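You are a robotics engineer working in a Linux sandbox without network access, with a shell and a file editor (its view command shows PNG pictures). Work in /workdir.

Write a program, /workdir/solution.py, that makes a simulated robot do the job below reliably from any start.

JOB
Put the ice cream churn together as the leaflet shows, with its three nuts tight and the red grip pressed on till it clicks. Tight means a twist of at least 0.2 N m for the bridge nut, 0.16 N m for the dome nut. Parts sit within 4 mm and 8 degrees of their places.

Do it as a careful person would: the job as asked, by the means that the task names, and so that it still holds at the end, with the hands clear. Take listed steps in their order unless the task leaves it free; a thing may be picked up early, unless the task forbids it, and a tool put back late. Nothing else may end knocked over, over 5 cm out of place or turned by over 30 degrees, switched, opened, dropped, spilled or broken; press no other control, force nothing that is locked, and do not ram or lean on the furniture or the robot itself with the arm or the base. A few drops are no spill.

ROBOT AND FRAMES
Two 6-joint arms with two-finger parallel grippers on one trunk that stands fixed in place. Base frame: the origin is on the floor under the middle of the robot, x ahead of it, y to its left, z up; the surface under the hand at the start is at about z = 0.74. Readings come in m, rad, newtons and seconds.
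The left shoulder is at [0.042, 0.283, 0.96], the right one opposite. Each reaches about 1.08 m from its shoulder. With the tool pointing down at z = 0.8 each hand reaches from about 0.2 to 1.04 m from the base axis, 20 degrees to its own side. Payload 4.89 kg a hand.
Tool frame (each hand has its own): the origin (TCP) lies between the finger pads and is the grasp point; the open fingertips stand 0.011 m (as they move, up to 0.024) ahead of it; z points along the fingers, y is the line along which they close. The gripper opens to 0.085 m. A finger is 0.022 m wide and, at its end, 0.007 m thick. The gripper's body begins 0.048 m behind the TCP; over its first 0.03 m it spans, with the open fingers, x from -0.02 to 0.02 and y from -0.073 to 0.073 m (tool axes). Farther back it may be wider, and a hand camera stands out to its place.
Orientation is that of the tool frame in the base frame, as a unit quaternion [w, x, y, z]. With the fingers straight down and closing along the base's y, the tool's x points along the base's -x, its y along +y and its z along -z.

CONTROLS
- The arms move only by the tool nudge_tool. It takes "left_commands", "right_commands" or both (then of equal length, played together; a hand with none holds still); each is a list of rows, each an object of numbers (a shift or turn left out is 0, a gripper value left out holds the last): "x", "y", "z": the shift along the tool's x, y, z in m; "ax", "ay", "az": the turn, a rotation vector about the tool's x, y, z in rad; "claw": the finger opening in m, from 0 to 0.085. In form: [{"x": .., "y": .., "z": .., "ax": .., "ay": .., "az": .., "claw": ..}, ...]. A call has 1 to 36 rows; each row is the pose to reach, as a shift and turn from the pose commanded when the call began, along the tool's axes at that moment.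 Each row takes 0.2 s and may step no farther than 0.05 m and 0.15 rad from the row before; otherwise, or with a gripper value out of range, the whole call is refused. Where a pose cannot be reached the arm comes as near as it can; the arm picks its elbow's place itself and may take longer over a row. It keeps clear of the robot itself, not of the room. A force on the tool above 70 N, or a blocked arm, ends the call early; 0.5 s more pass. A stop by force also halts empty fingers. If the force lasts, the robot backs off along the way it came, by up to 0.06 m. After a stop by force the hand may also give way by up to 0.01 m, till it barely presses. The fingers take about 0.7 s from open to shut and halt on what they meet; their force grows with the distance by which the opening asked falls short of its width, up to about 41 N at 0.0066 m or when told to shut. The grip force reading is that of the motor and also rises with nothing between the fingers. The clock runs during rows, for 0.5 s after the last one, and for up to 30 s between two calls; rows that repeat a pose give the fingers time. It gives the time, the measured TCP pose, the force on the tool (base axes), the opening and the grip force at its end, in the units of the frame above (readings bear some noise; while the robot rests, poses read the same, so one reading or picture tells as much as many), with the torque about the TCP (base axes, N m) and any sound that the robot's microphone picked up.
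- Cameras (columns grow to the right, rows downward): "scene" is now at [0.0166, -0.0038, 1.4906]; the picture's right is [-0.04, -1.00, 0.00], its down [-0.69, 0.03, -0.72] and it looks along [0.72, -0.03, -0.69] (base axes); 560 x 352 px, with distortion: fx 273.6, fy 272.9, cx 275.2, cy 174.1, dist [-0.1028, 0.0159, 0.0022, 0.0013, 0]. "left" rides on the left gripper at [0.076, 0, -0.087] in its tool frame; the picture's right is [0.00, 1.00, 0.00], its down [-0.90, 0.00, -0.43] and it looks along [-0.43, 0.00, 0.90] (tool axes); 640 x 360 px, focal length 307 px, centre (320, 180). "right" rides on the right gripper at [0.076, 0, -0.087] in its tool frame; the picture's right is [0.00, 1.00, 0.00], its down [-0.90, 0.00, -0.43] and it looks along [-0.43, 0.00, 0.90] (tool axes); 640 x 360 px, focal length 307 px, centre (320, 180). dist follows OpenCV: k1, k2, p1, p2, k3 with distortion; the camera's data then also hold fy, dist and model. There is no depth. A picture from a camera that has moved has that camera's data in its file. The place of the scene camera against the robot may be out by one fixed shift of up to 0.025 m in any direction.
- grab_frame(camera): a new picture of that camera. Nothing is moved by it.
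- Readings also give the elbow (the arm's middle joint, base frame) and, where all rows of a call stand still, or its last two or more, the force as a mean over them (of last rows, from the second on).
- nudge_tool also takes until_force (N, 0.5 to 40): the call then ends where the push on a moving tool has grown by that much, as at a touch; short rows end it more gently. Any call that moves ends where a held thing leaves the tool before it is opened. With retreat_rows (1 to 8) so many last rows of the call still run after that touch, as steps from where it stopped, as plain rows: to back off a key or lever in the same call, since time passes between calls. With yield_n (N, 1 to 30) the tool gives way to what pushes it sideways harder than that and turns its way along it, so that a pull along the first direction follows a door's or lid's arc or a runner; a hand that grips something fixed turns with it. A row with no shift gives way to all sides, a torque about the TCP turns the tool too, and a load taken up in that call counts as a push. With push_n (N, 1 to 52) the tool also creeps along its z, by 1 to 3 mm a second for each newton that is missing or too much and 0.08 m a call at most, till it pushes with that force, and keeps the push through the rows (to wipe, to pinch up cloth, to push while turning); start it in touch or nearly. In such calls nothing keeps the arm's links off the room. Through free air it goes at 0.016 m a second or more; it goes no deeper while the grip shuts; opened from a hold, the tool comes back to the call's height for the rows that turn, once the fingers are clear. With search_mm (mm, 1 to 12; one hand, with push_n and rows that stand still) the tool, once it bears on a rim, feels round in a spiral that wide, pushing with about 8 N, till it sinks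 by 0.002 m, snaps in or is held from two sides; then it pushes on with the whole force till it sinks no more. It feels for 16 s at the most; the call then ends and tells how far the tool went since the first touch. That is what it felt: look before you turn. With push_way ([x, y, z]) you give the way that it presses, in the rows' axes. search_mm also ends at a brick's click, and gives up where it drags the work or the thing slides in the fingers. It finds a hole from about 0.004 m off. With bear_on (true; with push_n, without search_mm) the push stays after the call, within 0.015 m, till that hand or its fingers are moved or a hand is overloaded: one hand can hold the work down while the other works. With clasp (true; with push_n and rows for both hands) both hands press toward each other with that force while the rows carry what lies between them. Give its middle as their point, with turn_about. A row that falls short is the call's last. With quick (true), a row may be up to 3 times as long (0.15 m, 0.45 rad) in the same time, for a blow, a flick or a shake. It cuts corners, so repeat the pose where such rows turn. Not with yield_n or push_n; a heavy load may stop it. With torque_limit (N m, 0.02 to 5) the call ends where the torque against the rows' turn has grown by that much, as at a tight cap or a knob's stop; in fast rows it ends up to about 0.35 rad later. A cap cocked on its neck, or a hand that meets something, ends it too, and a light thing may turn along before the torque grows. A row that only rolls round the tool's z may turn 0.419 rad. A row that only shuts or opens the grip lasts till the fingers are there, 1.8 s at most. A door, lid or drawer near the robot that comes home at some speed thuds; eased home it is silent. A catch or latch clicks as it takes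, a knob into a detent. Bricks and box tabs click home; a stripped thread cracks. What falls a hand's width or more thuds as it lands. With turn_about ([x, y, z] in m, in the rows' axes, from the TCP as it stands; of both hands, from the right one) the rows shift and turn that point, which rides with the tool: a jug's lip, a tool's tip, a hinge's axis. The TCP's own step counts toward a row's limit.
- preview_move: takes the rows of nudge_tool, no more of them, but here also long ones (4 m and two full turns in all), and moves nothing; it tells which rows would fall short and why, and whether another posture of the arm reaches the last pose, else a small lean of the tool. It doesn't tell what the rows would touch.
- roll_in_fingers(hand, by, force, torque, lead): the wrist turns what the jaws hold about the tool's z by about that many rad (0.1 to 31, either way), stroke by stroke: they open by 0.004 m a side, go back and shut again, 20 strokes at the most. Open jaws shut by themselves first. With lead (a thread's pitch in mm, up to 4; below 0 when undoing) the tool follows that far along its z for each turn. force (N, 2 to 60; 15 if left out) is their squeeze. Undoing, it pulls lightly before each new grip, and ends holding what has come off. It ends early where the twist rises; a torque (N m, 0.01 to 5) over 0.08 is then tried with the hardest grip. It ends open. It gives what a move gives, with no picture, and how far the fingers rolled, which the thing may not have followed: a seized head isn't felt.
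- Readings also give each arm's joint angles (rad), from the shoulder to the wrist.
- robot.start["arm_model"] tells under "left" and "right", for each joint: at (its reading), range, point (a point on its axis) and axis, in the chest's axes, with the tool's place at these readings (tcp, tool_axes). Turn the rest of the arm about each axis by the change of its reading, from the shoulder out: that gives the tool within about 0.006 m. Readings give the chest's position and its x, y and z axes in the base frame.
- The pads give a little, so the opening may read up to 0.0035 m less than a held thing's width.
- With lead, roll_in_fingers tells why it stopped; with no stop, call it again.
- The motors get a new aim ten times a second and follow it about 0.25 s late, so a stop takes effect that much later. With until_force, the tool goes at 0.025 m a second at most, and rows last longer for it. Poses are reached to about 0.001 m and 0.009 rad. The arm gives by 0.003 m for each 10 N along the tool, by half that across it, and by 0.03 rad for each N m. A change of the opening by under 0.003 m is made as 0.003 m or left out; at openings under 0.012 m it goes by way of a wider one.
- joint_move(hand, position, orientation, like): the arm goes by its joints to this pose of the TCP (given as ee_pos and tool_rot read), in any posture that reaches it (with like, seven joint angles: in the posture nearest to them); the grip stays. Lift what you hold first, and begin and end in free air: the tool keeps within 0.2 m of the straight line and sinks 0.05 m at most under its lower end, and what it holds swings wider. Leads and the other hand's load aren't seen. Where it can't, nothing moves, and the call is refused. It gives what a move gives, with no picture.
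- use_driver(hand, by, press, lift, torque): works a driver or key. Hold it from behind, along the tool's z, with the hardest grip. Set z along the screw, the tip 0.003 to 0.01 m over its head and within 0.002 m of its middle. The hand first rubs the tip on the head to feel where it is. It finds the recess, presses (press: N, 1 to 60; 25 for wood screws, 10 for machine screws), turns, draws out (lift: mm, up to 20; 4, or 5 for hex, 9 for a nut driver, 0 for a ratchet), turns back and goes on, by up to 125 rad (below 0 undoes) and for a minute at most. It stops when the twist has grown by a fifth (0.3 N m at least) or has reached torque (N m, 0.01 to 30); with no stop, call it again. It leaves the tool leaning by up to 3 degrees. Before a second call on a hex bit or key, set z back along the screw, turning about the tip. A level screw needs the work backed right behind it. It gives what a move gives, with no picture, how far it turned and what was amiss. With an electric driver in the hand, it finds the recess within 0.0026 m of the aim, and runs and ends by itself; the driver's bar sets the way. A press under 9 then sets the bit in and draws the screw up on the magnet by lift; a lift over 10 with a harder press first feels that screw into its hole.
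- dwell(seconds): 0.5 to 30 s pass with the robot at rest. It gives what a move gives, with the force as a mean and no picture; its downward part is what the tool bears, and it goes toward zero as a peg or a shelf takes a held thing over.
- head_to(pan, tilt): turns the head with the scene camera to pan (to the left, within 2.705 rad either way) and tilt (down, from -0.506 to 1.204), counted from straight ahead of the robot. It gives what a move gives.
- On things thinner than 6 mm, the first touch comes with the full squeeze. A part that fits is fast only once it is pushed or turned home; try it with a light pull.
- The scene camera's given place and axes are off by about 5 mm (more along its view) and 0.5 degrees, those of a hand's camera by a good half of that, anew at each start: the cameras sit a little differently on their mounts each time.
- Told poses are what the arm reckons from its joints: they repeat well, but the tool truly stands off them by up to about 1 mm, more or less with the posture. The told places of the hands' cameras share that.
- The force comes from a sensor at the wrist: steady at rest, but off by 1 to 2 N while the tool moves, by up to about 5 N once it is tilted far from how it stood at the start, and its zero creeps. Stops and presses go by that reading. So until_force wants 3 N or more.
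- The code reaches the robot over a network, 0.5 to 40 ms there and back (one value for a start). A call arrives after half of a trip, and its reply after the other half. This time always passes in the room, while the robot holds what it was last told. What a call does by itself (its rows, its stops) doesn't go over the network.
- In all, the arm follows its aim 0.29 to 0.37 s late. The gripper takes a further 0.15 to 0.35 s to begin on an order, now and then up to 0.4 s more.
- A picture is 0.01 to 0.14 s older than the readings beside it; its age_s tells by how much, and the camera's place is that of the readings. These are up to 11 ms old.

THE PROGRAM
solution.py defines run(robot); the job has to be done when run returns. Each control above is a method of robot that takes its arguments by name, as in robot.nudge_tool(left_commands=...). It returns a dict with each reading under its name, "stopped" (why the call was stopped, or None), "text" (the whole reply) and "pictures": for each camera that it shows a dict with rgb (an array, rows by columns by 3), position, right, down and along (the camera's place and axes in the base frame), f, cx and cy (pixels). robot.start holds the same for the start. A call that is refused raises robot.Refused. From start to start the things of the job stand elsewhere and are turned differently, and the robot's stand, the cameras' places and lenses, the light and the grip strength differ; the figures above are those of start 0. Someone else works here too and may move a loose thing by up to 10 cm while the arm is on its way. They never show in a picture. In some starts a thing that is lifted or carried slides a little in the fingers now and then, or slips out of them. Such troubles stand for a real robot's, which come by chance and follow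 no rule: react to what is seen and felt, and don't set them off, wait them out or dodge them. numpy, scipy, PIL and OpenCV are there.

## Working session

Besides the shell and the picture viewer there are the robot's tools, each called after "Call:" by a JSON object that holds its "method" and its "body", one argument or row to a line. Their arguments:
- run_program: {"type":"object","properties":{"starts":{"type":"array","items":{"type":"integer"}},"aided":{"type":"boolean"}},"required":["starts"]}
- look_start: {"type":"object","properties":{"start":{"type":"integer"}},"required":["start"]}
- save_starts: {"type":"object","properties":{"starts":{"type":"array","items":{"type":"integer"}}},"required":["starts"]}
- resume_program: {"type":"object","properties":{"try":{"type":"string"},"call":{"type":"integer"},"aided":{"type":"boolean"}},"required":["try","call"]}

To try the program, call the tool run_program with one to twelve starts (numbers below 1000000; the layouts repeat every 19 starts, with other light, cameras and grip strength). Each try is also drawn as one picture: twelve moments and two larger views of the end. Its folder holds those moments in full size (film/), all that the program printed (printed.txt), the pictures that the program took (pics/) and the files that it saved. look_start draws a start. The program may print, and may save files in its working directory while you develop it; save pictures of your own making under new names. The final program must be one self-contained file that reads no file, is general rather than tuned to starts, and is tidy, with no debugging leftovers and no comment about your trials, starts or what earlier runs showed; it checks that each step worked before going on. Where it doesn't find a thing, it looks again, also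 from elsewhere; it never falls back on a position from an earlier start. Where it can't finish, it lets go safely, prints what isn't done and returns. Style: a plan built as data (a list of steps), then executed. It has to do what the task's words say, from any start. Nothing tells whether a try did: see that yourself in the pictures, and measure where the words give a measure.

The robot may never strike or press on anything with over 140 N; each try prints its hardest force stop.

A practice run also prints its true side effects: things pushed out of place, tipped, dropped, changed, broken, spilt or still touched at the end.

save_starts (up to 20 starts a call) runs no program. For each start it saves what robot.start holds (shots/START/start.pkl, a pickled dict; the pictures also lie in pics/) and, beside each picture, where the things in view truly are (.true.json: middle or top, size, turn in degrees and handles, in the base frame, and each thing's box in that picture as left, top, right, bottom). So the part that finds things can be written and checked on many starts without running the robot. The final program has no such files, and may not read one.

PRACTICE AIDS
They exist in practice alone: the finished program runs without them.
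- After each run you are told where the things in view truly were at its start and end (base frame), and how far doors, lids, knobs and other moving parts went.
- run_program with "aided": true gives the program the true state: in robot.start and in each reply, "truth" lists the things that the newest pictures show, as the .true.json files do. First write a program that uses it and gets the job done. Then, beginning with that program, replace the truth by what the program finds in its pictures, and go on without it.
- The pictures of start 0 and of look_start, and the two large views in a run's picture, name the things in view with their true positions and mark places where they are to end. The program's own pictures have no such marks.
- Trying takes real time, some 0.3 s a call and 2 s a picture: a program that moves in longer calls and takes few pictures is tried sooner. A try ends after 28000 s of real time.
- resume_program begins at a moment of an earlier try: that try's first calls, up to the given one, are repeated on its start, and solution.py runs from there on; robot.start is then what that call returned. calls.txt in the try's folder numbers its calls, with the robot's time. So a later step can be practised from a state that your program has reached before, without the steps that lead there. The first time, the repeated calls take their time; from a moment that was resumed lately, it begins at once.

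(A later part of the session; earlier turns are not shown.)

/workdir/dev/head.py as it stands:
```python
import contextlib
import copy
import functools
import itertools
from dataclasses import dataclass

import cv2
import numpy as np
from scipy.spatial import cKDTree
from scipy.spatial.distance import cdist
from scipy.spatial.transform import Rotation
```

```bash
cd /workdir; cat src/00* 2>/dev/null; cat dev/build.sh; cat src/30_arm* src/40_vision*
```

```text
#!/bin/bash
cd /workdir; cat dev/head.py src/*.py "$@" > solution.py
# ----------------------------------------------------------------------------- the robot's own body

SIDE = {"left": 1, "right": -1}
UPPER_ARM, FOREARM, WRIST_SIDE, WRIST_OUT, HAND_LENGTH = 0.425, 0.392, 0.134, 0.1, 0.242
JOINT_LOW = np.array([-2.9, -1.6, 0.25, -1.1, 0.22, -3.0])
JOINT_HIGH = np.array([2.9, 1.9, 2.75, 4.7, 2.9, 3.0])
WIDE_OPEN = 0.085


def shoulder(side):
    return np.array([0.06, 0.42 * SIDE[side], 0.96])


def joints_for(side, tools):
    """Joint angles (elbow up) for tool poses; NaN where a pose is out of reach."""
    s, tools = SIDE[side], np.asarray(tools)
    x, z = tools[..., :3, 0], tools[..., :3, 2]
    c = tools[..., :3, 3] - HAND_LENGTH * z - shoulder(side)
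    with np.errstate(invalid="ignore"):
        pan = np.arctan2(c[..., 1], c[..., 0]) + s * np.arcsin(WRIST_SIDE / np.hypot(c[..., 0], c[..., 1]))
        out = np.stack([np.cos(pan), np.sin(pan), 0 * pan], -1)
        across = np.cross(Z, out)
        link = unit(np.cross(z, across))
        w = c - WRIST_OUT * link
        r, h = (w * out).sum(-1), w[..., 2]
        elbow = np.arccos((r * r + h * h - UPPER_ARM ** 2 - FOREARM ** 2) / (2 * UPPER_ARM * FOREARM))
        lift = np.arctan2(r, h) - np.arctan2(FOREARM * np.sin(elbow), UPPER_ARM + FOREARM * np.cos(elbow))
        pitch = lift + elbow - np.arctan2(-link[..., 2], (link * out).sum(-1))
        yaw = np.arccos(np.clip(-s * (z * across).sum(-1), -1, 1))
        roll = -s * np.arctan2((np.cross(x, link) * z).sum(-1), -(x * link).sum(-1))
        q = np.stack([-s * pan, lift, elbow, wrap(pitch - 1.8) + 1.8, yaw, roll], -1)
        within = ((q >= JOINT_LOW) & (q <= JOINT_HIGH)).all(-1)
    return np.where(within[..., None], q, np.nan)


def arm_chain(side, q):
    """Shoulder, elbow and wrist points of an arm, its inward direction and its tool pose."""
    s, out = SIDE[side], level(-SIDE[side] * q[0])
    inward = -s * np.cross(Z, out)
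    elbow = shoulder(side) + UPPER_ARM * (np.sin(q[1]) * out + np.cos(q[1]) * Z)
    wrist1 = elbow + FOREARM * (np.sin(q[1] + q[2]) * out + np.cos(q[1] + q[2]) * Z)
    wrist2 = wrist1 + WRIST_SIDE * inward
    pitch = q[1] + q[2] - q[3]
    link = np.cos(pitch) * out - np.sin(pitch) * Z
    wrist3 = wrist2 + WRIST_OUT * link
    z = np.cos(q[4]) * inward - np.sin(q[4]) * (np.cos(pitch) * Z + np.sin(pitch) * out)
    tool = frame(wrist3 + HAND_LENGTH * z, z, -link) @ turn(Z, -s * q[5])
    return [shoulder(side), elbow, wrist1, wrist2, wrist3], inward, tool


def reachable(side, tools):
    return np.isfinite(joints_for(side, tools)).all(-1)


def tip_ahead(opening):
    """How far the fingertips stand ahead of the tool's origin: they swing forward as they shut."""
    swing = 0.0376 - (WIDE_OPEN - opening) / 2
    return np.sqrt(0.0571 ** 2 - swing ** 2) - 0.0322


def beads(start, end, radius, step):
    count = max(2, int(np.ceil(np.linalg.norm(np.subtract(end, start)) / step - 1e-6)) + 1)
    return np.column_stack([np.linspace(start, end, count), np.full(count, radius)])


def lattice(xs, ys, zs, radius):
    return np.array([(x, y, z, radius) for x in xs for y in ys for z in zs], float)


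def finger_joints(opening):
    """Pad face and tip, and the (y, z) of a finger's two lower pivots and its outer knuckle, in mm."""
    face, tip = opening / 2 / MM, tip_ahead(opening) / MM
    swing = np.radians(30 - 37 * opening / WIDE_OPEN)
    knuckle = (30.6 + 31 * np.cos(swing), -83 + 38 * np.sin(swing))
    return face, tip, (face + 7.5, tip - 46.5), (face + 25, tip - 51), knuckle


@functools.cache
def gripper_balls(opening_mm):
    """Balls (x, y, z, radius) that cover the gripper, with a little room round all but the fingers."""
    face, tip, inner, outer, knuckle = finger_joints(opening_mm * MM)
    finger = [lattice(np.linspace(-10, 10, 5), (face + 1, face + 6), tip - np.array([1, 5, 10, 17, 24, 31, 37]), 1),
              lattice((-6, 0, 6), [face + 11], tip - np.array([8, 14, 21, 28, 35]), 2)]
    for x in (-8, 8):
        finger += [beads((x, *inner), (x, *outer), 7.5, 9), beads((x, *outer), (x, *knuckle), 9, 10)]
    finger += [beads((x, *inner), (x, 12.7, -79), 7.5, 9) for x in (-12, 0, 12)]
    finger = np.vstack(finger)
    body = [lattice((-9, 0, 9), (-15, -5, 5, 15), [-56], 8), lattice([0], (-24, 0, 24), [-82], 24),
            lattice((-24, 0, 24), (-16, 16), [-118], 19), beads((0, 0, -140), (0, 0, -200), 44, 20),
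            lattice([-45], (-8, 8), (-94, -112), 17), lattice([81], (-4, 4), [-100], 22), lattice([55], [0], [-115], 14)]
    return np.vstack([finger, finger * (1, -1, 1, 1)] + body) * MM


@functools.cache
def finger_shape(opening_mm):
    """The fingers as far as they show in the hand's own camera; only the pads' edges are looked for."""
    face, tip, inner, outer, knuckle = finger_joints(opening_mm * MM)
    corner = circle(3, corners=12)[:4]
    outline = [(-11, tip - 37.5), (11, tip - 37.5), *(corner + (8, tip - 3)), *(corner[::-1] * (-1, 1) + (-8, tip - 3))]
    pads, links = [], []
    for at in (np.eye(4), turn(Z, np.pi)):
        pads += [Block(outline, face + a, face + b, at=at @ turn(X, np.pi / 2)) for a, b in ((0, 1.5), (1.5, 6.6))]
        links.append(Block(rectangle(13, 6, 0, face + 10), tip - 45, tip - 5, at=at))
        for a, b, width in ((inner, outer, 28), (outer, knuckle, 28), (inner, (12.7, -79), 39)):
            start, run = np.array([0, *a]), np.array([0, *b]) - (0, *a)
            links.append(Block(rectangle(width, 13), -6, np.linalg.norm(run) + 6, at=at @ frame(start * MM, run, X)))
    return Shape(pads, links)


def arm_balls(side, q):
    """Balls that cover an arm from its elbow to its flange, with room to spare."""
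    (_, elbow, wrist1, wrist2, wrist3), inward, tool = arm_chain(side, q)
    link, z = unit(wrist3 - wrist2), tool[:3, 2]
    return np.vstack([beads(elbow, elbow + 0.14 * inward, 0.07, 0.07), beads(elbow, wrist1, 0.052, 0.05),
                      beads(wrist1, wrist2, 0.06, 0.045), beads(wrist2 - 0.03 * link, wrist3, 0.058, 0.04),
                      beads(wrist3 - 0.03 * z, wrist3 + 0.02 * z, 0.056, 0.03)])


def placed(T, balls):
    return np.column_stack([carry(T, balls[:, :3]), balls[:, 3]])


def gap_between(balls, others):
    return float((cdist(balls[:, :3], others[:, :3]) - balls[:, 3:] - others[:, 3]).min())


# ----------------------------------------------------------------------------- pictures

EDGE_CONTRAST = 9.0
NOMINAL_MOUNT = pose((0.0764, 0, -0.0864), [[0, -0.90266, -0.43036], [1, 0, 0], [0, -0.43036, 0.90266]])


def ramp(value, zero, one):
    return np.clip((value - zero) / (one - zero), 0, 1)


# Each paint is told by how warm (red less blue), how tinted (green less the two) and how light a pixel is.
PAINTS = {
    "grey": lambda warm, tint, light: ramp(np.abs(warm), 0.27, 0.13) * ramp(light, 0.22, 0.35),
    "white": lambda warm, tint, light: ramp(np.abs(warm - 0.06), 0.27, 0.17) * ramp(light, 0.62, 0.8),
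    "green": lambda warm, tint, light: ramp(tint - 0.1 * warm, 0.05, 0.11) * ramp(warm, 0.2, 0.05),
    "blue": lambda warm, tint, light: ramp(warm, -0.15, -0.35) * ramp(tint, 0.13, 0.08),
    "orange": lambda warm, tint, light: ramp(0.12 * warm - tint, 0.06, 0.11) * ramp(tint, -0.23, -0.17) * ramp(warm, 0.1, 0.25),
    "red": lambda warm, tint, light: ramp(tint + 0.12 * np.maximum(warm, 0), -0.06, -0.12),
    "brass": lambda warm, tint, light: np.maximum(ramp(tint, 0.04, 0.1), ramp(warm + tint, 0.56, 0.68)) * ramp(warm, -0.05, 0.05),
    "dark": lambda warm, tint, light: ramp(light + 0.9 * warm, 0.52, 0.36) * ramp(np.abs(tint), 0.13, 0.08),
}


def nudged(T, step):
    """The pose T shifted by step[:3] and turned about its own origin by step[3:], in the outer axes."""
    return pose(T[:3, 3] + step[:3], turn(step[3:])[:3, :3] @ T[:3, :3])


def step_between(A, B):
    return np.r_[B[:3, 3] - A[:3, 3], rotvec(B @ inverse(A))]


def grain_of(image):
    """The run of an image's edges: at each pixel the doubled angle of its slope, as a vector of length 0 to 1."""
    across, down = (cv2.Sobel(image, cv2.CV_32F, *order, scale=1 / 8) for order in ((1, 0), (0, 1)))
    xx, yy, xy = ((a * b).sum(-1) for a, b in ((across, across), (down, down), (across, down)))
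    return np.dstack([xx - yy, 2 * xy]) / (xx + yy + EDGE_CONTRAST ** 2)[..., None]


def doubled(normals):
    return np.stack([normals[..., 0] ** 2 - normals[..., 1] ** 2, 2 * normals[..., 0] * normals[..., 1]], -1)


class Shot:
    """A picture with its camera's place. That of a hand's camera follows from the tool pose and the mount."""

    def __init__(self, picture, hand=None, opening=WIDE_OPEN):
        self.hand, self.opening, self.screens = hand, opening, []
        self.rgb = np.ascontiguousarray(np.asarray(picture["rgb"])[..., :3])
        self.focal, self.middle = picture["f"], np.array([picture["cx"], picture["cy"]]) - 0.5
        if "dist" in picture:
            lens, pinhole = (np.array([[self.focal, 0, self.middle[0]], [0, fy, self.middle[1]], [0, 0, 1]])
                             for fy in (picture["fy"], self.focal))
            self.rgb = cv2.undistort(self.rgb, lens, np.array(picture["dist"], float), None, pinhole)
        self.smooth = cv2.GaussianBlur(self.rgb.astype(np.float32), (0, 0), 0.7)
        axes = Rotation.from_matrix(np.column_stack([picture[k] for k in ("right", "down", "along")]))
        self.tool = pose(picture["position"], axes.as_matrix()) @ inverse(NOMINAL_MOUNT)
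        self.masks, self.grains = {}, {}

    @property
    def camera(self):
        return self.tool @ (self.hand.mount if self.hand else NOMINAL_MOUNT)

    def pixels(self, points):
        q = carry(inverse(self.camera), points)
        return q[..., :2] / np.maximum(q[..., 2:], 1e-3) * self.focal + self.middle

    def rays(self, pixels):
        flat = (np.asarray(pixels, float) - self.middle) / self.focal
        return unit(np.concatenate([flat, np.ones_like(flat[..., :1])], -1)) @ self.camera[:3, :3].T

    def on_level(self, pixels, height):
        eye, rays = self.camera[:3, 3], self.rays(pixels)
        return eye + rays * ((height - eye[2]) / np.minimum(rays[..., 2:], -1e-3))

    def plan(self, image, points):
        """One of this picture's images at a grid of points in space; zero where the picture doesn't show them."""
        pixels = self.pixels(points)
        shown = self.inside(pixels) * sample(self.clear_view(), pixels)
        values = sample(image, np.clip(pixels, -1, 2000))
        return values * (shown if values.ndim == 2 else shown[..., None]).astype(np.float32)

    def clear_view(self):
        """One where the picture shows the room, zero where it shows the fingers."""
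        if "clear" not in self.masks:
            self.masks["clear"] = np.ones(self.rgb.shape[:2], np.float32)
            for shape, T in self.fingers():
                self.masks["clear"] -= cv2.dilate(self.cover(shape, T), np.ones((7, 7)))
        return self.masks["clear"]

    def cover(self, shape, T):
        """The part of the picture that a shape covers, taking each of its solids as convex."""
        covered = np.zeros(self.rgb.shape[:2], np.float32)
        for solid in shape.solids:
            pixels = np.clip(self.pixels(carry(T, solid.samples[::3, 0])), -3000, 3000)
            cv2.fillConvexPoly(covered, cv2.convexHull(np.round(pixels * 8).astype(np.int32)), 1, shift=3)
        return covered

    def mask(self, paint):
        if paint not in self.masks:
            red, green, blue = np.moveaxis(self.smooth, -1, 0)
            light = np.maximum(np.maximum(red, green), blue)
            warm, tint = (red - blue) / (light + 20), (green - (red + blue) / 2) / (light + 20)
            self.masks[paint] = PAINTS[paint](warm, tint, light / 255).astype(np.float32)
        return self.masks[paint]

    def grain(self, blur):
        if blur not in self.grains:
            self.grains[blur] = cv2.GaussianBlur(grain_of(self.smooth), (0, 0), blur).astype(np.float16)
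        return self.grains[blur].astype(np.float32)

    def fingers(self):
        return [(finger_shape(round(self.opening / MM)), self.tool)] if self.hand else []

    def inside(self, pixels, border=3):
        height, width = self.rgb.shape[:2]
        return ((pixels >= border) & (pixels <= (width - 1 - border, height - 1 - border))).all(-1)

    def faces(self, shape, T):
        """Whether any of a shape may be in the picture."""
        depth = carry(inverse(self.camera), carry(T, shape.centre))[2]
        return depth > 0.02 and self.inside(self.pixels(carry(T, shape.centre)), -1.3 * shape.radius / depth * self.focal)

    def hidden(self, points, things):
        """Which points lie behind one of the things."""
        eye = self.camera[:3, 3]
        reach = np.linalg.norm(points - eye, axis=1)
        rays = (points - eye) / reach[:, None]
        met = np.full(len(points), np.inf)
        for shape, T in things:
            to = carry(T, shape.centre) - eye
            if len(rays) and to @ to - (rays @ to).max() ** 2 < shape.radius ** 2:
                met = np.minimum(met, depth_of(shape.solids, carry(inverse(T), eye), rays @ T[:3, :3]))
        return met < reach - 1.5 * MM


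def sample(image, pixels):
    """An image's values at an (n, m, 2) array of pixel places."""
    pixels = np.asarray(pixels, np.float32)
    return cv2.remap(image, pixels[..., 0], pixels[..., 1], cv2.INTER_LINEAR, borderMode=cv2.BORDER_REPLICATE)


class Match:
    """A shape's visible edge points in one picture, each with the picture's edges that lie near it."""

    def __init__(self, shot, shape, T, reach, others=(), spacing=3.0, strictness=0.75):
        self.shot = shot
        eye = carry(inverse(T), shot.camera[:3, 3])
        scale = np.linalg.norm(eye - shape.centre) / shot.focal
        points, along, out, paints, outline = shape.edges(eye, max(spacing * scale, shape.radius / 40))
        self.total = max(len(points), 1)
        world = carry(T, points)
        pixels = shot.pixels(world)
        keep = np.flatnonzero(shot.inside(pixels))
        keep = keep[~shot.hidden(world[keep], others)]
        self.points, self.pixels, paints, outline = points[keep], pixels[keep], paints[keep], outline[keep]
        self.outline = outline
        if not len(keep):
            return
        tangent = unit(shot.pixels(carry(T, self.points + MM * along[keep])) - self.pixels)
        self.normals = tangent[:, ::-1] * (1, -1)
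        away = shot.pixels(carry(T, self.points + MM * out[keep])) - self.pixels
        self.normals *= np.where((self.normals * away).sum(1) < 0, -1, 1)[:, None]

        steps = np.arange(-np.ceil(reach) - 2.5, np.ceil(reach) + 2.6, 0.5)
        line = self.pixels[:, None] + steps[:, None] * self.normals[:, None]
        one, other = (sample(shot.smooth, line + sign * tangent[:, None]) for sign in (-1, 1))
        colour = (one + other + sample(shot.smooth, line)) / 3
        rise = np.linalg.norm(colour[:, 2:] - colour[:, :-2], axis=-1)
        slant = np.linalg.norm(one - other, axis=-1)[:, 1:-1] / 2
        before, here, after = rise[:, 3:-5], rise[:, 4:-4], rise[:, 5:-3]
        peak = (here >= before) & (here > after)
        bend = np.minimum(before - 2 * here + after, -1e-6)
        self.offsets = steps[5:-5] + np.where(peak, 0.25 * (before - after) / bend, 0)
        straight = here ** 2 / (here ** 2 + 4 * slant[:, 4:-4] ** 2 + 1e-6)
        self.quality = peak * straight * here ** 2 / (here ** 2 + EDGE_CONTRAST ** 2)
        for paint in set(paints) - {""}:
            rows = paints == paint
            cover = sample(shot.mask(paint), line[rows])
            inner, outer = cover[:, 1:-9], cover[:, 9:-1]
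            fits = np.where(outline[rows, None], inner * (1 - 0.7 * outer), 0.8 * np.maximum(inner, outer))
            self.quality[rows] *= 1 - strictness * (1 - fits)

    def __len__(self):
        return len(self.points)

    def misses(self, T, sigma):
        """For each point, how far its likeliest edge lies from it at pose T, and how sure that edge is."""
        now = ((self.shot.pixels(carry(T, self.points)) - self.pixels) * self.normals).sum(1)
        gaps = self.offsets - now[:, None]
        weights = self.quality * np.exp(-0.5 * (gaps / sigma) ** 2)
        best = weights.argmax(1)[:, None]
        return np.take_along_axis(gaps, best, 1)[:, 0], np.take_along_axis(weights, best, 1)[:, 0]

    def equations(self, T, sigma):
        """Weighted rows for a step of the shape, the same for a step of the camera's mount, and their targets."""
        gaps, weights = self.misses(T, sigma)
        world, camera = carry(T, self.points), self.shot.camera
        q = carry(inverse(camera), world)
        pull = np.column_stack([self.normals, -(self.normals * q[:, :2]).sum(1) / q[:, 2]]) * self.shot.focal / q[:, 2:]
        pull = pull @ camera[:3, :3].T
        weights = np.sqrt(weights * min(1.0, 40 / len(self)))[:, None] / (0.35 + 0.15 * sigma)
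        by_shape = np.hstack([pull, np.cross(world - T[:3, 3], pull)])
        axes = self.shot.tool[:3, :3]
        by_mount = -np.hstack([pull @ axes, np.cross(world - camera[:3, 3], pull) @ axes])
        return by_shape * weights, by_mount * weights, gaps * weights[:, 0]

    def scan(self, poses, blur):
        """For each of many poses near the one matched, how well the picture's edges run along the shape's."""
        world = self.points @ poses[:, :3, :3].transpose(0, 2, 1) + poses[:, None, :3, 3]
        return (sample(self.shot.grain(blur), self.shot.pixels(world)) * doubled(self.normals)).sum((1, 2))


def stiffness(shifts, turns, axes=np.eye(3)):
    """The information matrix of a pose known to these spreads along and about the given axes."""
    both = np.kron(np.eye(2), axes)
    return both @ np.diag(np.r_[np.broadcast_to(shifts, 3), np.broadcast_to(turns, 3)] ** -2.0) @ both.T


def matches_for(shape, T, shots, reach, others=(), strictness=0.75):
    matches = [Match(shot, shape, T, reach, [*others, *shot.fingers(), *shot.screens], strictness=strictness)
               for shot in shots if shot.faces(shape, T)]
    return [m for m in matches if len(m) > 5]


def fit(shape, T, shots, prior, others=(), reaches=(8, 4, 2), anchor=None):
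    """Move a pose till the shape's edges lie on the pictures' edges. Returns the pose and the last matches."""
    anchor = T if anchor is None else anchor
    for reach in reaches:
        matches = matches_for(shape, T, shots, reach, others, 0.75 if reach > 1.9 else 0.3)
        for sigma in np.geomspace(reach * 0.8, reach * 0.4, 5):
            H, g = prior.copy(), prior @ step_between(T, anchor)
            for match in matches:
                rows, _, targets = match.equations(T, sigma)
                H, g = H + rows.T @ rows, g + rows.T @ targets
            T = nudged(T, np.linalg.solve(H, g))
    return T, matches


def agreement(matches, T, slack=1.0):
    """The share of the edge points that lie on a fitting edge of the pictures."""
    return float(sum(m.misses(T, slack)[1].sum() for m in matches) / (sum(len(m) for m in matches) + 15))


def centre_mount(hand, shots):
    """Shift a hand's camera till its picture of the finger pads matches."""
    for span, blur in ((13, 2.0), (3, 0.7)):
        along = np.linspace(-span, span, 13) * MM
        shifts = np.array([shift(x, y, z) for x in along for y in along for z in along])
        score = sum(Match(s, s.fingers()[0][0], s.tool, 1, spacing=4).scan(s.tool @ shifts, blur) for s in shots)
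        hand.mount = moved(hand.mount, -shifts[score.argmax(), :3, 3])


def calibrate(hand, shots, landmarks):
    """Fit how a camera sits on its hand, from the finger pads and from level things at known heights."""
    poses = [T for _, T in landmarks]
    size = 6 * (len(poses) + 1)
    for reach in (5, 3, 2, 1.5):
        pads = [Match(s, s.fingers()[0][0], s.tool, min(reach, 3)) for s in shots if s.opening > 0.08]
        seen = [matches_for(shape, T, shots, reach) for (shape, _), T in zip(landmarks, poses)]
        for sigma in np.geomspace(reach * 0.7, reach * 0.4, 4):
            H, g = np.zeros((size, size)), np.zeros(size)
            H[:6, :6] = stiffness(0.004, 0.006)
            g[:6] = H[:6, :6] @ step_between(hand.mount, NOMINAL_MOUNT)
            for match in pads:
                _, rows, targets = match.equations(match.shot.tool, min(sigma, 1.2))
                H[:6, :6] += rows.T @ rows
                g[:6] += rows.T @ targets
            for i, (matches, T) in enumerate(zip(seen, poses)):
                own, prior = np.arange(6) + 6 * (i + 1), stiffness((0.01, 0.01, 0.0004), (0.0005, 0.0005, 0.05))
                H[np.ix_(own, own)] += prior
                g[own] += prior @ step_between(T, landmarks[i][1])
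                for match in matches:
                    by_shape, by_mount, targets = match.equations(T, sigma)
                    rows, both = np.hstack([by_mount, by_shape]), np.r_[:6, own]
                    H[np.ix_(both, both)] += rows.T @ rows
                    g[both] += rows.T @ targets
            steps = np.linalg.solve(H, g).reshape(-1, 6)
            hand.mount = nudged(hand.mount, steps[0])
            poses = [nudged(T, step) for T, step in zip(poses, steps[1:])]
```

```bash
cd /workdir; cat src/50_world*
```

```text
# ----------------------------------------------------------------------------- what stands where


class Trouble(Exception):
    """Something did not work out; the step may be tried again."""


class Setback(Trouble):
    """What the step before did has come undone."""


class Thing:
    """Something on the table, with the room to keep round it. A held thing rides with its hand."""

    def __init__(self, kind, T, margin=3 * MM, shape=None):
        self.kind, self.T, self.margin, self.own_shape = kind, T, margin, shape
        self.lost = self.fitted = self.fast = False
        self.home, self.fetched = None, 0

    @contextlib.contextmanager
    def as_if_at(self, T):
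        now, self.T = self.T, T
        try:
            yield
        finally:
            self.T = now

    @property
    def shape(self):
        return self.own_shape or SHAPES[self.kind]

    @property
    def centre(self):
        return carry(self.T, self.shape.centre)

    @property
    def skin(self):
        return carry(self.T, self.shape.skin)


def gap_from_above(points, others):
    return float(cKDTree(others[:, :2]).query(points[:, :2])[0].min())


class World:
    def __init__(self):
        self.things, self.sounds = [], []
        self.table = np.eye(4)

    def all(self, *kinds):
        return [thing for thing in self.things if thing.kind in kinds]

    def loose(self, *kinds):
        """The parts that are yet to be fitted."""
        return [thing for thing in self.all(*(kinds or GRASPS)) if not thing.fitted]

    def solids(self, skip=()):
        return [(t.shape, t.T) for t in self.things if t not in skip]

    def room(self, balls, skip=(), within=0.03):
        """The least room that each set of balls (..., n, 4) has from the table, what borders it, and the things."""
        flat = balls.reshape(-1, 4)
        points, radii = flat[:, :3], flat[:, 3]
        ahead, left, up = carry(inverse(self.table), points).T
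        walls = [up, TABLE_DEPTH - ahead, TABLE_WIDTH / 2 + 0.01 + left, np.maximum(TABLE_WIDTH / 2 + 0.1 - left, up - 0.25)]
        room = np.minimum(np.min(walls, 0) - radii, within)
        for thing in self.things:
            if thing not in skip:
                wanted = radii + thing.margin
                near = np.flatnonzero(((points - thing.centre) ** 2).sum(1) < (thing.shape.radius + wanted + within) ** 2)
                if len(near):
                    gaps = thing.shape.distance(carry(inverse(thing.T), points[near]), within + wanted[near].max())
                    room[near] = np.minimum(room[near], gaps - wanted[near])
        return room.reshape(balls.shape[:-1]).min(-1)

    def floor_at(self, points):
        """The height of the flat under each point, the table's or a board's; NaN next to an edge."""
        local = carry(inverse(self.table), points)
        floor = np.where((local[..., 0] > 0.04) & (np.abs(local[..., 1]) < TABLE_WIDTH / 2 - 0.04), TABLE, np.nan)
        for board in self.all("board"):
            inside = (board.shape.points.max(0) - np.abs(carry(inverse(board.T), points)))[..., :2].min(-1)
            floor = np.where(inside > 6 * MM, BOARD, np.where(inside < -6 * MM, floor, np.nan))
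        return floor

    def free_places(self, thing, rests, lane=()):
        """For some spots, the handiest first: those of a thing's rests that stand there on one flat, clear of all else
        and of a lane."""
        spots = grid_over(self.table, np.arange(0.05, 0.42, 0.015), np.arange(-0.42, 0.53, 0.015)).reshape(-1, 3)
        spots[:, 2] = self.floor_at(spots)
        spots = spots[np.isfinite(spots[:, 2])]
        clutter = cKDTree(np.vstack([t.skin for t in self.things if t is not thing and t.kind != "board"] + list(lane))[:, :2])
        gaps = []
        for T in rests:
            skin = carry(T, thing.shape.skin)
            feet, skin = skin[skin[:, 2] < 0.012], skin[::1 + len(skin) // 40]
            flat = (self.floor_at(spots[:, None] + feet) == spots[:, 2:]).all(1)
            gaps.append(flat * np.minimum(clutter.query(spots[:, None, :2] + skin[:, :2], distance_upper_bound=0.08)[0].min(1), 0.08))
        gaps = np.transpose(gaps)
        stretch = np.min([np.linalg.norm((spots - shoulder(side))[:, :2], axis=1) for side in SIDE], 0)
        cost = 0.5 * np.maximum(stretch, 0.65) + 0.08 * np.linalg.norm(spots - thing.centre, axis=1) - gaps.mean(1)
        chosen = []
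        for i in np.argsort(cost):
            if gaps[i].max() > 0.02 and all(np.linalg.norm(spots[i] - spots[k]) > 0.09 for k in chosen):
                chosen.append(i)
        return [[moved(T, spots[i]) for T, gap in zip(rests, gaps[i]) if gap > 0.02] for i in chosen[:8]]


# ----------------------------------------------------------------------------- moving a hand

ROW_SHIFT, ROW_TURN, CALL_ROWS = 0.045, 0.135, 36
TRAVEL_ROOM, ARM_GAP = 0.018, 0.01


def straight(A, B, step=ROW_SHIFT, spin=ROW_TURN):
    distance, angle = apart(A, B)
    count = max(1, int(np.ceil(max(distance / step, angle / spin))))
    return [blend(A, B, (i + 1) / count) for i in range(count)]


def with_halves(poses):
    return np.array([T for A, B in zip(poses, poses[1:]) for T in (blend(A, B, 0.5), B)])


@functools.cache
def facings(slope):
    """Camera orientations that look down at the given slope, from all sides and at all rolls."""
    angles = np.arange(12) * np.pi / 6
    return np.array([frame(0, -np.cos(slope) * level(bearing) - np.sin(slope) * Z, level(bearing + np.pi / 2)) @ turn(Z, roll)
                     for bearing in angles + slope for roll in angles])


def read_pose(reply, side):
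    w, x, y, z = reply[side + "_tool_rot"]
    return pose(reply[side + "_ee_pos"], Rotation.from_quat([x, y, z, w]).as_matrix())


class Hand:
    """One arm: where it is told to be (aim), where it is (tool), and what it holds (load, at `hold` in tool axes)."""

    def __init__(self, robot, side, world):
        self.robot, self.side, self.world = robot, side, world
        self.reply = robot.start
        self.mount = NOMINAL_MOUNT
        self.other, self.steadying = None, False
        self.load = self.hold = self.held_width = None
        self.aim = self.tool
        self.home = frame((0.43, 0.3 * SIDE[side], 1.15), -Z, -X)
        self.random = np.random.default_rng(0)

    @property
    def tool(self):
        return read_pose(self.reply, self.side)

    @property
    def opening(self):
        return float(np.clip(self.reply[self.side + "_grip_width"], 0, WIDE_OPEN))

    @property
    def force(self):
        return np.array(self.reply[self.side + "_force"])

    @property
    def joints(self):
        return np.delete(self.reply[self.side + "_joint angles"], 2)

    def take_reply(self, reply, aim=None):
        """Take in new readings. The aim, which cannot be read, is kept near the tool."""
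        self.reply = reply
        self.world.sounds.append(reply.get("heard") or "")
        on_track = aim is not None and np.less(apart(aim, self.tool), (0.002, 0.02)).all()
        self.aim = blend(aim, self.tool, 0.25) if on_track else self.tool
        if self.load:
            thing = self.load
            thing.T = self.tool @ self.hold
            if self.opening < max(0.4 * self.held_width, self.held_width - 6 * MM):
                self.load, thing.lost = None, True
                thing.T = lifted(thing.T, TABLE - lowest(thing.kind, thing.T))
                log("LOST", extras(reply))
                raise Trouble(f"the {thing.kind} has slipped out of the fingers")

    def play(self, poses, claw=None, **options):
        """Send the tool through the poses. Returns why it stopped early, or None."""
        poses = list(poses)
        while poses:
            steps = [inverse(self.aim) @ T for T in poses[:CALL_ROWS]]
            count = next((i for i, D in enumerate(steps) if i and np.linalg.norm(rotvec(D)) > 2.8), len(steps))
            rows = [dict(zip(("x", "y", "z", "ax", "ay", "az"), np.r_[D[:3, 3], rotvec(D)].tolist())) for D in steps[:count]]
            if claw is not None:
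                rows = [dict(row, claw=float(np.clip(claw, 0, WIDE_OPEN))) for row in rows]
            reply = self.robot.nudge_tool(**{self.side + "_commands": rows}, **options)
            tool, aim = read_pose(reply, self.side), poses[count - 1]
            if reply["stopped"]:
                aim = pose(tool[:3, 3], min(poses[:count], key=lambda T: apart(T, tool))[:3, :3])
            self.take_reply(reply, None if "push_n" in options else aim)
            if reply["stopped"]:
                return reply["stopped"]
            poses = poses[count:]
        return None

    def line(self, T, step=ROW_SHIFT, claw=None, **options):
        return self.play(straight(self.aim, T, step) + [T], claw, **options)

    def set_fingers(self, opening):
        return self.play([self.aim] * 2, claw=opening)

    def snap(self):
        return Shot(self.robot.grab_frame(camera=self.side)["pictures"][self.side], self, self.opening)

    def balls(self, tool, q, opening=None):
        gripper = gripper_balls(round((self.opening if opening is None else opening) / MM))
        return np.vstack([placed(tool, gripper), arm_balls(self.side, q)])

    def rooms(self, tools, opening=None, skip=(), loaded=True):
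        """The room that arm, gripper and load have along a run of tool poses; below zero if the arm can't follow it."""
        tools = np.reshape(tools, (-1, 4, 4))
        joints = joints_for(self.side, tools)
        if not np.isfinite(joints).all() or np.abs(np.diff(joints, axis=0)).max(initial=0) > 0.8:
            return np.full(len(tools), -1.0)
        balls = np.array([self.balls(T, q, opening) for T, q in zip(tools, joints)])
        if self.load and loaded:
            skin = np.column_stack([carry(self.hold, self.load.shape.skin), np.full(len(self.load.shape.skin), MM)])
            balls = np.concatenate([balls, [placed(T, skin) for T in tools]], 1)
        rooms = self.world.room(balls, (*skip, self.load))
        return np.minimum(rooms, self.gaps_to_other(balls)) if self.other.steadying else rooms

    def room(self, tools, opening=None, skip=(), loaded=True):
        return float(self.rooms(tools, opening, skip, loaded).min())

    def gaps_to_other(self, ball_sets):
        theirs = self.other.balls(self.other.tool, self.other.joints)
        return [gap_between(balls, theirs) for balls in ball_sets]

    def leg(self, A, B, by_joints, step):
        """Poses from A to B; the wrist turns as its joints allow."""
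        qa, qb = joints_for(self.side, [A, B])
        if not np.isfinite(qa).all():
            qa = self.joints
        count = 1
        while True:
            shares = (np.arange(count) + 1) / count
            poses = [arm_chain(self.side, qa + s * (qb - qa))[2] for s in shares]
            if not by_joints:
                poses = [pose(A[:3, 3] + s * (B[:3, 3] - A[:3, 3]), T[:3, :3]) for s, T in zip(shares, poses)]
            worst = max(max(d / step, a / ROW_TURN) for d, a in map(apart, [A] + poses, poses))
            if worst <= 1:
                return poses
            count = max(count + 1, int(count * worst))

    def raised(self, T, height):
        """A pose over T, drawn toward the shoulder as far as needed to be within reach."""
        inward = unit((shoulder(self.side) - T[:3, 3]) * (1, 1, 0))
        for pull in np.arange(0, 0.3, 0.02):
            via = moved(T, max(0.0, height - T[2, 3]) * Z + pull * inward)
            if reachable(self.side, via):
                return via
        return T

    def detours(self, goal):
        yield []
        for height in (0.9, 0.97, 1.04, 1.12, 1.2):
            up, over = self.raised(self.aim, height), self.raised(goal, height)
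            yield from ([up], [over], [up, over])
        for _ in range(80):
            vias = [moved(T, self.random.normal((0, 0, 0.1), (0.07, 0.07, 0.06))) for T in (self.aim, goal)]
            if reachable(self.side, vias).all():
                yield vias

    def route(self, goal, opening=None, step=ROW_SHIFT):
        """A way to the goal that has ample room, but for its ends where these are cramped."""
        ends = [(T[:3, 3], self.room(T, opening) - MM) for T in (self.aim, goal)]
        known = {}

        def is_clear(tools):
            wanted = [max(room, -0.02) + 0.25 * np.linalg.norm(tools[:, :3, 3] - end, axis=1) for end, room in ends]
            return (self.rooms(tools, opening) > np.minimum(np.min(wanted, 0), TRAVEL_ROOM)).all()

        def clear_leg(A, B):
            key = A.tobytes() + B.tobytes()
            if key not in known:
                legs = (self.leg(A, B, by_joints, step) for by_joints in (False, True))
                known[key] = next((leg for leg in legs if is_clear(with_halves([A] + leg))), None)
            return known[key]

        for vias in self.detours(goal):
            stops = [self.aim, *vias, goal]
            if all(clear_leg(A, B) for A, B in zip(stops, stops[1:])):
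                legs = [clear_leg(A, B) for A, B in zip(stops, stops[1:])]
                return [T for leg in legs for T in leg + leg[-1:]]
        raise Trouble(f"the {self.side} hand finds no free way")

    def travel(self, goal, claw=None):
        """Go to a pose by a free way, with the other arm out of it."""
        if not reachable(self.side, goal):
            raise Trouble(f"the {self.side} hand can't reach there")
        opening = self.opening if claw is None else max(claw, self.opening)
        poses = self.route(goal, opening, 0.03 if self.load else ROW_SHIFT)
        gap = min(self.gaps_to_other(self.balls(T, joints_for(self.side, T)) for T in poses[::-3]))
        if gap < 0.06 and not self.other.steadying:
            self.other.park()
        self.go(poses, claw)

    def go(self, poses, claw=None):
        stopped = self.play(poses, claw)
        if stopped:
            raise Trouble(f"the {self.side} hand was stopped on its way: {stopped}")
        if apart(self.tool, poses[-1])[0] > 0.01:
            raise Trouble(f"the {self.side} hand fell short of its goal")

    def park(self):
        if apart(self.tool, self.home)[0] > 0.02:
            self.go(self.route(self.home))

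    def viewpoints(self, target, distance, slopes):
        """Reachable tool poses from which the camera faces the target, with their lines of sight."""
        cameras = np.concatenate([facings(slope) for slope in slopes])
        sights = -cameras[:, :3, 2]
        cameras[:, :3, 3] = target + distance * sights
        tools = cameras @ inverse(self.mount)
        good = reachable(self.side, tools)
        return tools[good], sights[good]

    def effort(self, tools):
        """How much joint travel, and how much reaching across the body, the poses take."""
        q = joints_for(self.side, tools)
        return np.abs(q - self.joints) @ (1.0, 1.0, 0.5, 0.4, 0.4, 0.25) + 25 * np.maximum(0, q[..., 0] - 0.6)

    def view(self, target, distance, seen=(), slopes=(0.7, 0.9, 1.1, 1.3), skip=(), spread=0.8):
        """Take a picture of a place from a direction unlike those it was seen from."""
        for extra in (0.0, 0.04, 0.09, 0.16, 0.25):
            tools, sights = self.viewpoints(target, distance + extra, slopes)
            if not len(tools):
                continue
            cost = self.effort(tools) + 2 * np.abs(np.arcsin(sights[:, 2]) - 1.0)
            for shot in seen:
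                cost += 12 * np.maximum(0, spread - np.arccos(np.clip(sights @ unit(shot.camera[:3, 3] - target), -1, 1)))
            for shape, T in self.world.solids(skip):
                cost += 6 * (depth_of(shape.solids, carry(inverse(T), target), sights @ T[:3, :3]) < distance)
            for i in np.argsort(cost)[:60]:
                if cost[i] < cost.min() + 2 + 20 * extra and self.room(tools[i], WIDE_OPEN) > 0.022:
                    self.travel(tools[i], WIDE_OPEN)
                    return self.snap()
        raise Trouble(f"the {self.side} hand finds no place to look from")
```

```bash
cd /workdir; cat src/60_find* src/70_survey*
```

```text
# ----------------------------------------------------------------------------- finding things


def grid_over(T, xs, ys):
    return carry(T, np.stack(np.broadcast_arrays(xs[:, None], ys[None], 0.0), -1))


def find_table(shots):
    """The pose of the middle of the table's front edge, x pointing over the table, and how well it shows."""
    cell, band = 0.01, 4
    xs, ys = np.arange(0.25, 1.45, cell), np.arange(-1.1, 1.1, cell)
    top = np.pad(np.ones((50, round(TABLE_WIDTH / cell)), np.float32), ((band, 0), (band, band)))
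    border = top - cv2.blur(top, (2 * band + 1,) * 2, borderType=cv2.BORDER_REPLICATE)
    sides = grain_of(np.dstack([255 * top] * 3))[..., 0]
    best = (-np.inf, None)
    for yaw in np.radians(np.arange(-90, 90.1, 1.5)):
        T = shift(z=TABLE) @ turn(Z, yaw)
        grid, score = grid_over(T, xs, ys), 0
        for shot in shots:
            runs = grain_of(shot.plan(shot.smooth, grid))[..., 0] * cv2.erode(shot.plan(shot.clear_view(), grid), None)
            score += cv2.matchTemplate(shot.plan(shot.mask("grey"), grid), border, cv2.TM_CCORR) / border.clip(0).sum()
            score += cv2.matchTemplate(runs, sides, cv2.TM_CCORR) / np.abs(sides).sum()
        row, column = np.unravel_index(score.argmax(), score.shape)
        if score.max() > best[0]:
            best = score.max(), T @ shift(xs[row + band] - cell / 2, ys[column + band] + (TABLE_WIDTH - cell) / 2)
    return best[1], best[0] / len(shots)


def lying(*degrees, about=X):
    return [turn(about, np.radians(d)) for d in degrees]


UPRIGHT = [np.eye(4)]
# The ways a thing can rest, each with the turn after which it looks the same and the steps in which that is tried.
RESTS = {
    "leaflet": [(R, 360, 60) for R in UPRIGHT],
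    "board": [(R, 180, 45) for R in UPRIGHT],
    "tub": [(R, 180, 24) for R in UPRIGHT],
    "bridge": [(R, 180, 45) for R in lying(0, 90)],
    "pack": [(R, 180, 12) for R in lying(0, 90) + lying(90, about=Y)],
    "can": [(R, 0, 1) for R in UPRIGHT] + [(R, 360, 24) for R in lying(10, 90)],
    "ring": [(R, 0, 1) for R in lying(0, 180)],
    "lid": [(R, 0, 1) for R in lying(0, 180)],
    "dasher": [(R, 90, 8) for R in UPRIGHT] + [(R @ turn(Z, np.pi / 4), 360, 60) for R in lying(90)],
    "crank": [(R, 360, 30) for R in lying(0, 90, -90, 150)],
    "grip": [(R, 0, 1) for R in lying(0, 180)] + [(R, 360, 16) for R in lying(88)],
    "nut": [(R, 0, 1) for R in lying(0, 180)] + [(R, 360, 14) for R in lying(43, 90)],
    "bush": [(R, 0, 1) for R in lying(0, 180)] + [(R, 360, 14) for R in lying(35, 90)],
    "dome": [(R, 0, 1) for R in lying(0, 180)] + [(R, 360, 8) for R in lying(30, 90, 135)],
    "spacer": [(R, 0, 1) for R in UPRIGHT] + [(R, 360, 8) for R in lying(35)] + [(R, 180, 6) for R in lying(90)],
}
SUPPORT = {"leaflet": TABLE, "board": TABLE, "tub": TABLE, "bridge": 0.754}


def set_on(shape, R, place):
    """The pose with orientation R whose middle is over a place and whose lowest point is at that place's height."""
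    low = (shape.points @ R[2, :3]).min()
    return pose(np.subtract(place, (*(R[:2, :3] @ shape.centre), low)), R[:3, :3])


@functools.cache
def rest_poses(kind, way):
    R, period, count = RESTS[kind][way]
    return [set_on(SHAPES[kind], turn(Z, np.radians(period) * k / count) @ R, (0, 0, 0)) for k in range(count)]


CELL, LEVEL, MARGIN = 0.003, 0.008, 85


@functools.cache
def probes(kind, way, index):
    """Where a resting thing, seen from above, has edges and paint: cell, level and weight, by kind of map."""
    shape, T = SHAPES[kind], rest_poses(kind, way)[index]
    points, along, out, paints, outline = shape.edges(carry(inverse(T), (0, 0, 2.0)), 2 * MM)
    points, along, out = carry(T, points), along @ T[:3, :3].T, out @ T[:3, :3].T
    rows = np.flatnonzero(np.abs(along[:, 2]) < 0.5)
    rows = rows[np.unique(np.linspace(0, len(rows) - 1, 70).astype(int))]
    normals = unit(along[rows, 1::-1] * (1, -1))
    normals *= np.where((normals * out[rows, :2]).sum(1) < 0, -1, 1)[:, None]
    levels = np.round((points[rows, 2] + SUPPORT.get(kind, 0.745) - TABLE) / LEVEL).astype(int)
    found = []
    for point, normal, level_, paint, rim in zip(points[rows, :2], normals, levels, paints[rows], outline[rows]):
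        cells = np.round((point + np.outer((0, -3, 5), normal) * MM) / CELL).astype(int)
        across, slanted = doubled(normal[::-1]) / len(rows)
        found += [("across", level_, *cells[0], across), ("slanted", level_, *cells[0], slanted)]
        if paint and rim:
            share = 0.6 / (outline[rows] & (paints[rows] != "")).sum()
            found += [(paint, level_, *cells[1], share), (paint, level_, *cells[2], -0.7 * share)]
    if kind == "dasher" and lean(T) < 0.1:
        found += [("upright", level_, 0, 0, 0.15) for level_ in range(11, 22)]
    return found


class PlanView:
    """Several pictures laid over one another as seen from above, level by level."""

    def __init__(self, shots, corner, length, width):
        self.shots, self.corner, self.maps = shots, corner, {}
        self.size = round(length / CELL), round(width / CELL)

    def layer(self, name, level_):
        if (name, level_) not in self.maps:
            fine = (np.arange(2 * count) / 2 - 0.25 for count in self.size)
            grid = grid_over(self.corner @ shift(z=level_ * LEVEL), *(CELL * steps for steps in fine))
            total = seen = 0
            for shot in self.shots:
                if name in PAINTS:
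                    total += shot.plan(shot.mask(name), grid[::2, ::2])[..., None]
                    seen += shot.plan(shot.clear_view(), grid[::2, ::2])
                else:
                    shown = cv2.erode(shot.plan(shot.clear_view(), grid), np.ones((5, 5)))
                    runs = grain_of(shot.plan(shot.smooth, grid)) * shown[..., None]
                    runs = cv2.resize(runs, self.size[::-1], interpolation=cv2.INTER_AREA)
                    outward_ = unit(((grid[::2, ::2] - shot.camera[:3, 3]) @ self.corner[:3, :3])[..., 1::-1])
                    upright = cv2.GaussianBlur(-(runs * doubled(outward_)).sum(-1), (0, 0), 1.2)
                    total += np.dstack([runs, upright.astype(np.float32)])
                    seen += shown[::2, ::2]
            for k, key in enumerate([name] if name in PAINTS else ["across", "slanted", "upright"]):
                self.maps[key, level_] = np.float16(cv2.GaussianBlur(total[..., k] / (seen + 0.5), (0, 0), 0.7))
        return self.maps[name, level_]

    def candidates(self, kind, way, taken, count):
        """The likeliest poses of a kind of thing that rests in a given way, away from the things given as taken."""
        rows, columns = self.size
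        best, which = np.full(self.size, -1.0, np.float32), np.zeros(self.size, int)
        padded = functools.cache(lambda *key: np.pad(np.float32(self.layer(*key)), MARGIN))
        for index in range(len(rest_poses(kind, way))):
            votes = np.zeros(self.size, np.float32)
            for name, level_, i, j, weight in probes(kind, way, index):
                window = padded(name, level_)[MARGIN + i:MARGIN + i + rows, MARGIN + j:MARGIN + j + columns]
                cv2.scaleAdd(window, float(weight), votes, votes)
            which[votes > best] = index
            best = np.maximum(best, votes)
        for shape, T in taken:
            cells = carry(inverse(self.corner) @ T, shape.skin)[:, 1::-1] / CELL
            cv2.fillConvexPoly(best, cv2.convexHull(np.round(cells).astype(np.int32)), -1)
        found = []
        for _ in range(count):
            i, j = np.unravel_index(best.argmax(), self.size)
            height = SUPPORT.get(kind, 0.745) - TABLE
            found.append((float(best[i, j]), self.corner @ shift(i * CELL, j * CELL, height) @ rest_poses(kind, way)[which[i, j]]))
            cv2.circle(best, (int(j), int(i)), int(np.clip(SHAPES[kind].radius / 2 / CELL, 4, 10)), -1, -1)
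        return found


LOOSE = stiffness((0.01, 0.01, 0.004), (0.15, 0.15, 0.3))
FLAT = stiffness((0.02, 0.02, 0.0003), (0.0005, 0.0005, 0.3))


def lowest(kind, T):
    return float(carry(T, SHAPES[kind].points)[:, 2].min())


def about(point, R):
    return pose(point) @ R @ pose(-np.asarray(point))


def tops_at(points, things):
    """How high the table, or the things on it, stand at the given places."""
    eye = points.mean(0) + 3 * Z
    rays = unit(points - eye)
    depths = [depth_of(shape.solids, carry(inverse(T), eye), rays @ T[:3, :3]) for shape, T in things]
    return np.max([np.full(len(points), TABLE)] + [eye[2] + depth * rays[:, 2] for depth in depths], 0)


def plausibility(kind, T, others):
    """One for a pose at which a thing rests on what is under it, less if it is sunk into that, floats or is overturned."""
    skin = carry(T, SHAPES[kind].skin)
    clear = skin[:, 2] - tops_at(skin, others)
    return ramp(np.percentile(clear, 10), -0.0065, -0.003) * ramp(clear.min(), 0.018, 0.009) * (0.85 if lean(T) > 2 else 1)


def best_fit(kind, guesses, shots, others):
    """The pose near one of the guesses at which a resting thing fits the pictures best, after how well it does."""
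    shape, always_flat = SHAPES[kind], SUPPORT.get(kind) == TABLE

    def tried(guess):
        T, matches = fit(shape, guess, shots, FLAT if always_flat else LOOSE, others, (12, 6, 3) if always_flat else (6, 3, 2))
        return agreement(matches, T) * (1 if always_flat else plausibility(kind, T, others)), T

    score, T = max(map(tried, guesses), key=first)
    if lean(T) > 0.3:
        score, T = max((score, T), tried(about(carry(T, shape.centre), turn(Z, np.pi)) @ T), key=first)
    return score, T


def all_rests(kind, point, others):
    floor = min(tops_at(point[None], others)[0], TABLE + 0.03)
    return [shift(*point[:2], floor) @ T for way in range(len(RESTS[kind])) for T in rest_poses(kind, way)]


def sightings(kind, view, others, taken):
    """The places where a kind of thing may be, as (score, pose), the likeliest first."""
    shape, places = SHAPES[kind], []
    guesses = sorted((guess for way in range(len(RESTS[kind])) for guess in view.candidates(kind, way, taken, 2)), key=first)[::-1]
    for vote, T in guesses:
        if kind == "dasher" or vote >= 0.55 * guesses[0][0]:
            middle = carry(T, shape.centre)
            same = [group for point, group in places if np.linalg.norm((point - middle)[:2]) < 0.012]
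            if same:
                same[0].append(T)
            else:
                places.append((middle, [T] + (all_rests(kind, middle, others) if shape.radius < 0.025 and len(places) < 4 else [])))
    return sorted((best_fit(kind, group, view.shots, others) for _, group in places), key=first)[::-1] or [(0.0, np.eye(4))]


# ----------------------------------------------------------------------------- looking the table over


class Survey:
    """Picks views so that every part of the table's working area is seen from several sides."""

    def __init__(self, eyes):
        world = eyes.world
        self.cells = grid_over(world.table @ shift(z=0.02), np.arange(0.02, 0.6, 0.05), np.arange(-0.55, 0.56, 0.05)).reshape(-1, 3)
        targets = grid_over(world.table, np.arange(0.05, 0.5, 0.1), np.arange(-0.5, 0.51, 0.125)).reshape(-1, 3)
        self.options = []
        for hand in eyes.hands:
            shot = Shot(eyes.robot.start["pictures"][hand.side], hand)
            batches = [hand.viewpoints(p, d, (1.1, 1.35))[0] for p in targets for d in (0.36, 0.44)]
            worth = np.concatenate([self.worth(shot, tools @ hand.mount) for tools in batches if len(tools)])
            self.options.append((hand, np.concatenate(batches), worth, np.ones(len(worth), bool)))
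        self.need = np.ones(len(self.cells), np.float32)

    def worth(self, shot, cameras):
        """How well each cell shows from each of the places of a camera."""
        offsets = self.cells - cameras[:, None, :3, 3]
        local = offsets @ cameras[:, :3, :3]
        pixels = local[..., :2] / np.maximum(local[..., 2:], 1e-3) * shot.focal + shot.middle
        shown = shot.inside(pixels, 15) * sample(shot.clear_view(), np.clip(pixels, -1, 2000))
        return np.float32(shown * ramp(np.linalg.norm(offsets, axis=-1), 0.72, 0.45) * ramp(-unit(offsets)[..., 2], 0.5, 0.8))

    def look(self):
        while True:
            gains = [np.where(usable, worth @ self.need * (1 - 0.04 * hand.effort(tools)), -1.0)
                     for hand, tools, worth, usable in self.options]
            which = int(np.argmax([gain.max(initial=-1.0) for gain in gains]))
            hand, tools, worth, usable = self.options[which]
            if not usable.any():
                raise Trouble("no new place is left to look from")
            for i in np.argsort(-gains[which])[:60]:
                if usable[i] and hand.room(tools[i], WIDE_OPEN) > 0.02:
                    usable &= np.linalg.norm(tools[:, :3, 3] - tools[i, :3, 3], axis=1) > 0.11
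                    hand.travel(tools[i], WIDE_OPEN)
                    self.need *= 1 - 0.7 * worth[i]
                    return hand.snap()
                usable[i] = False
```

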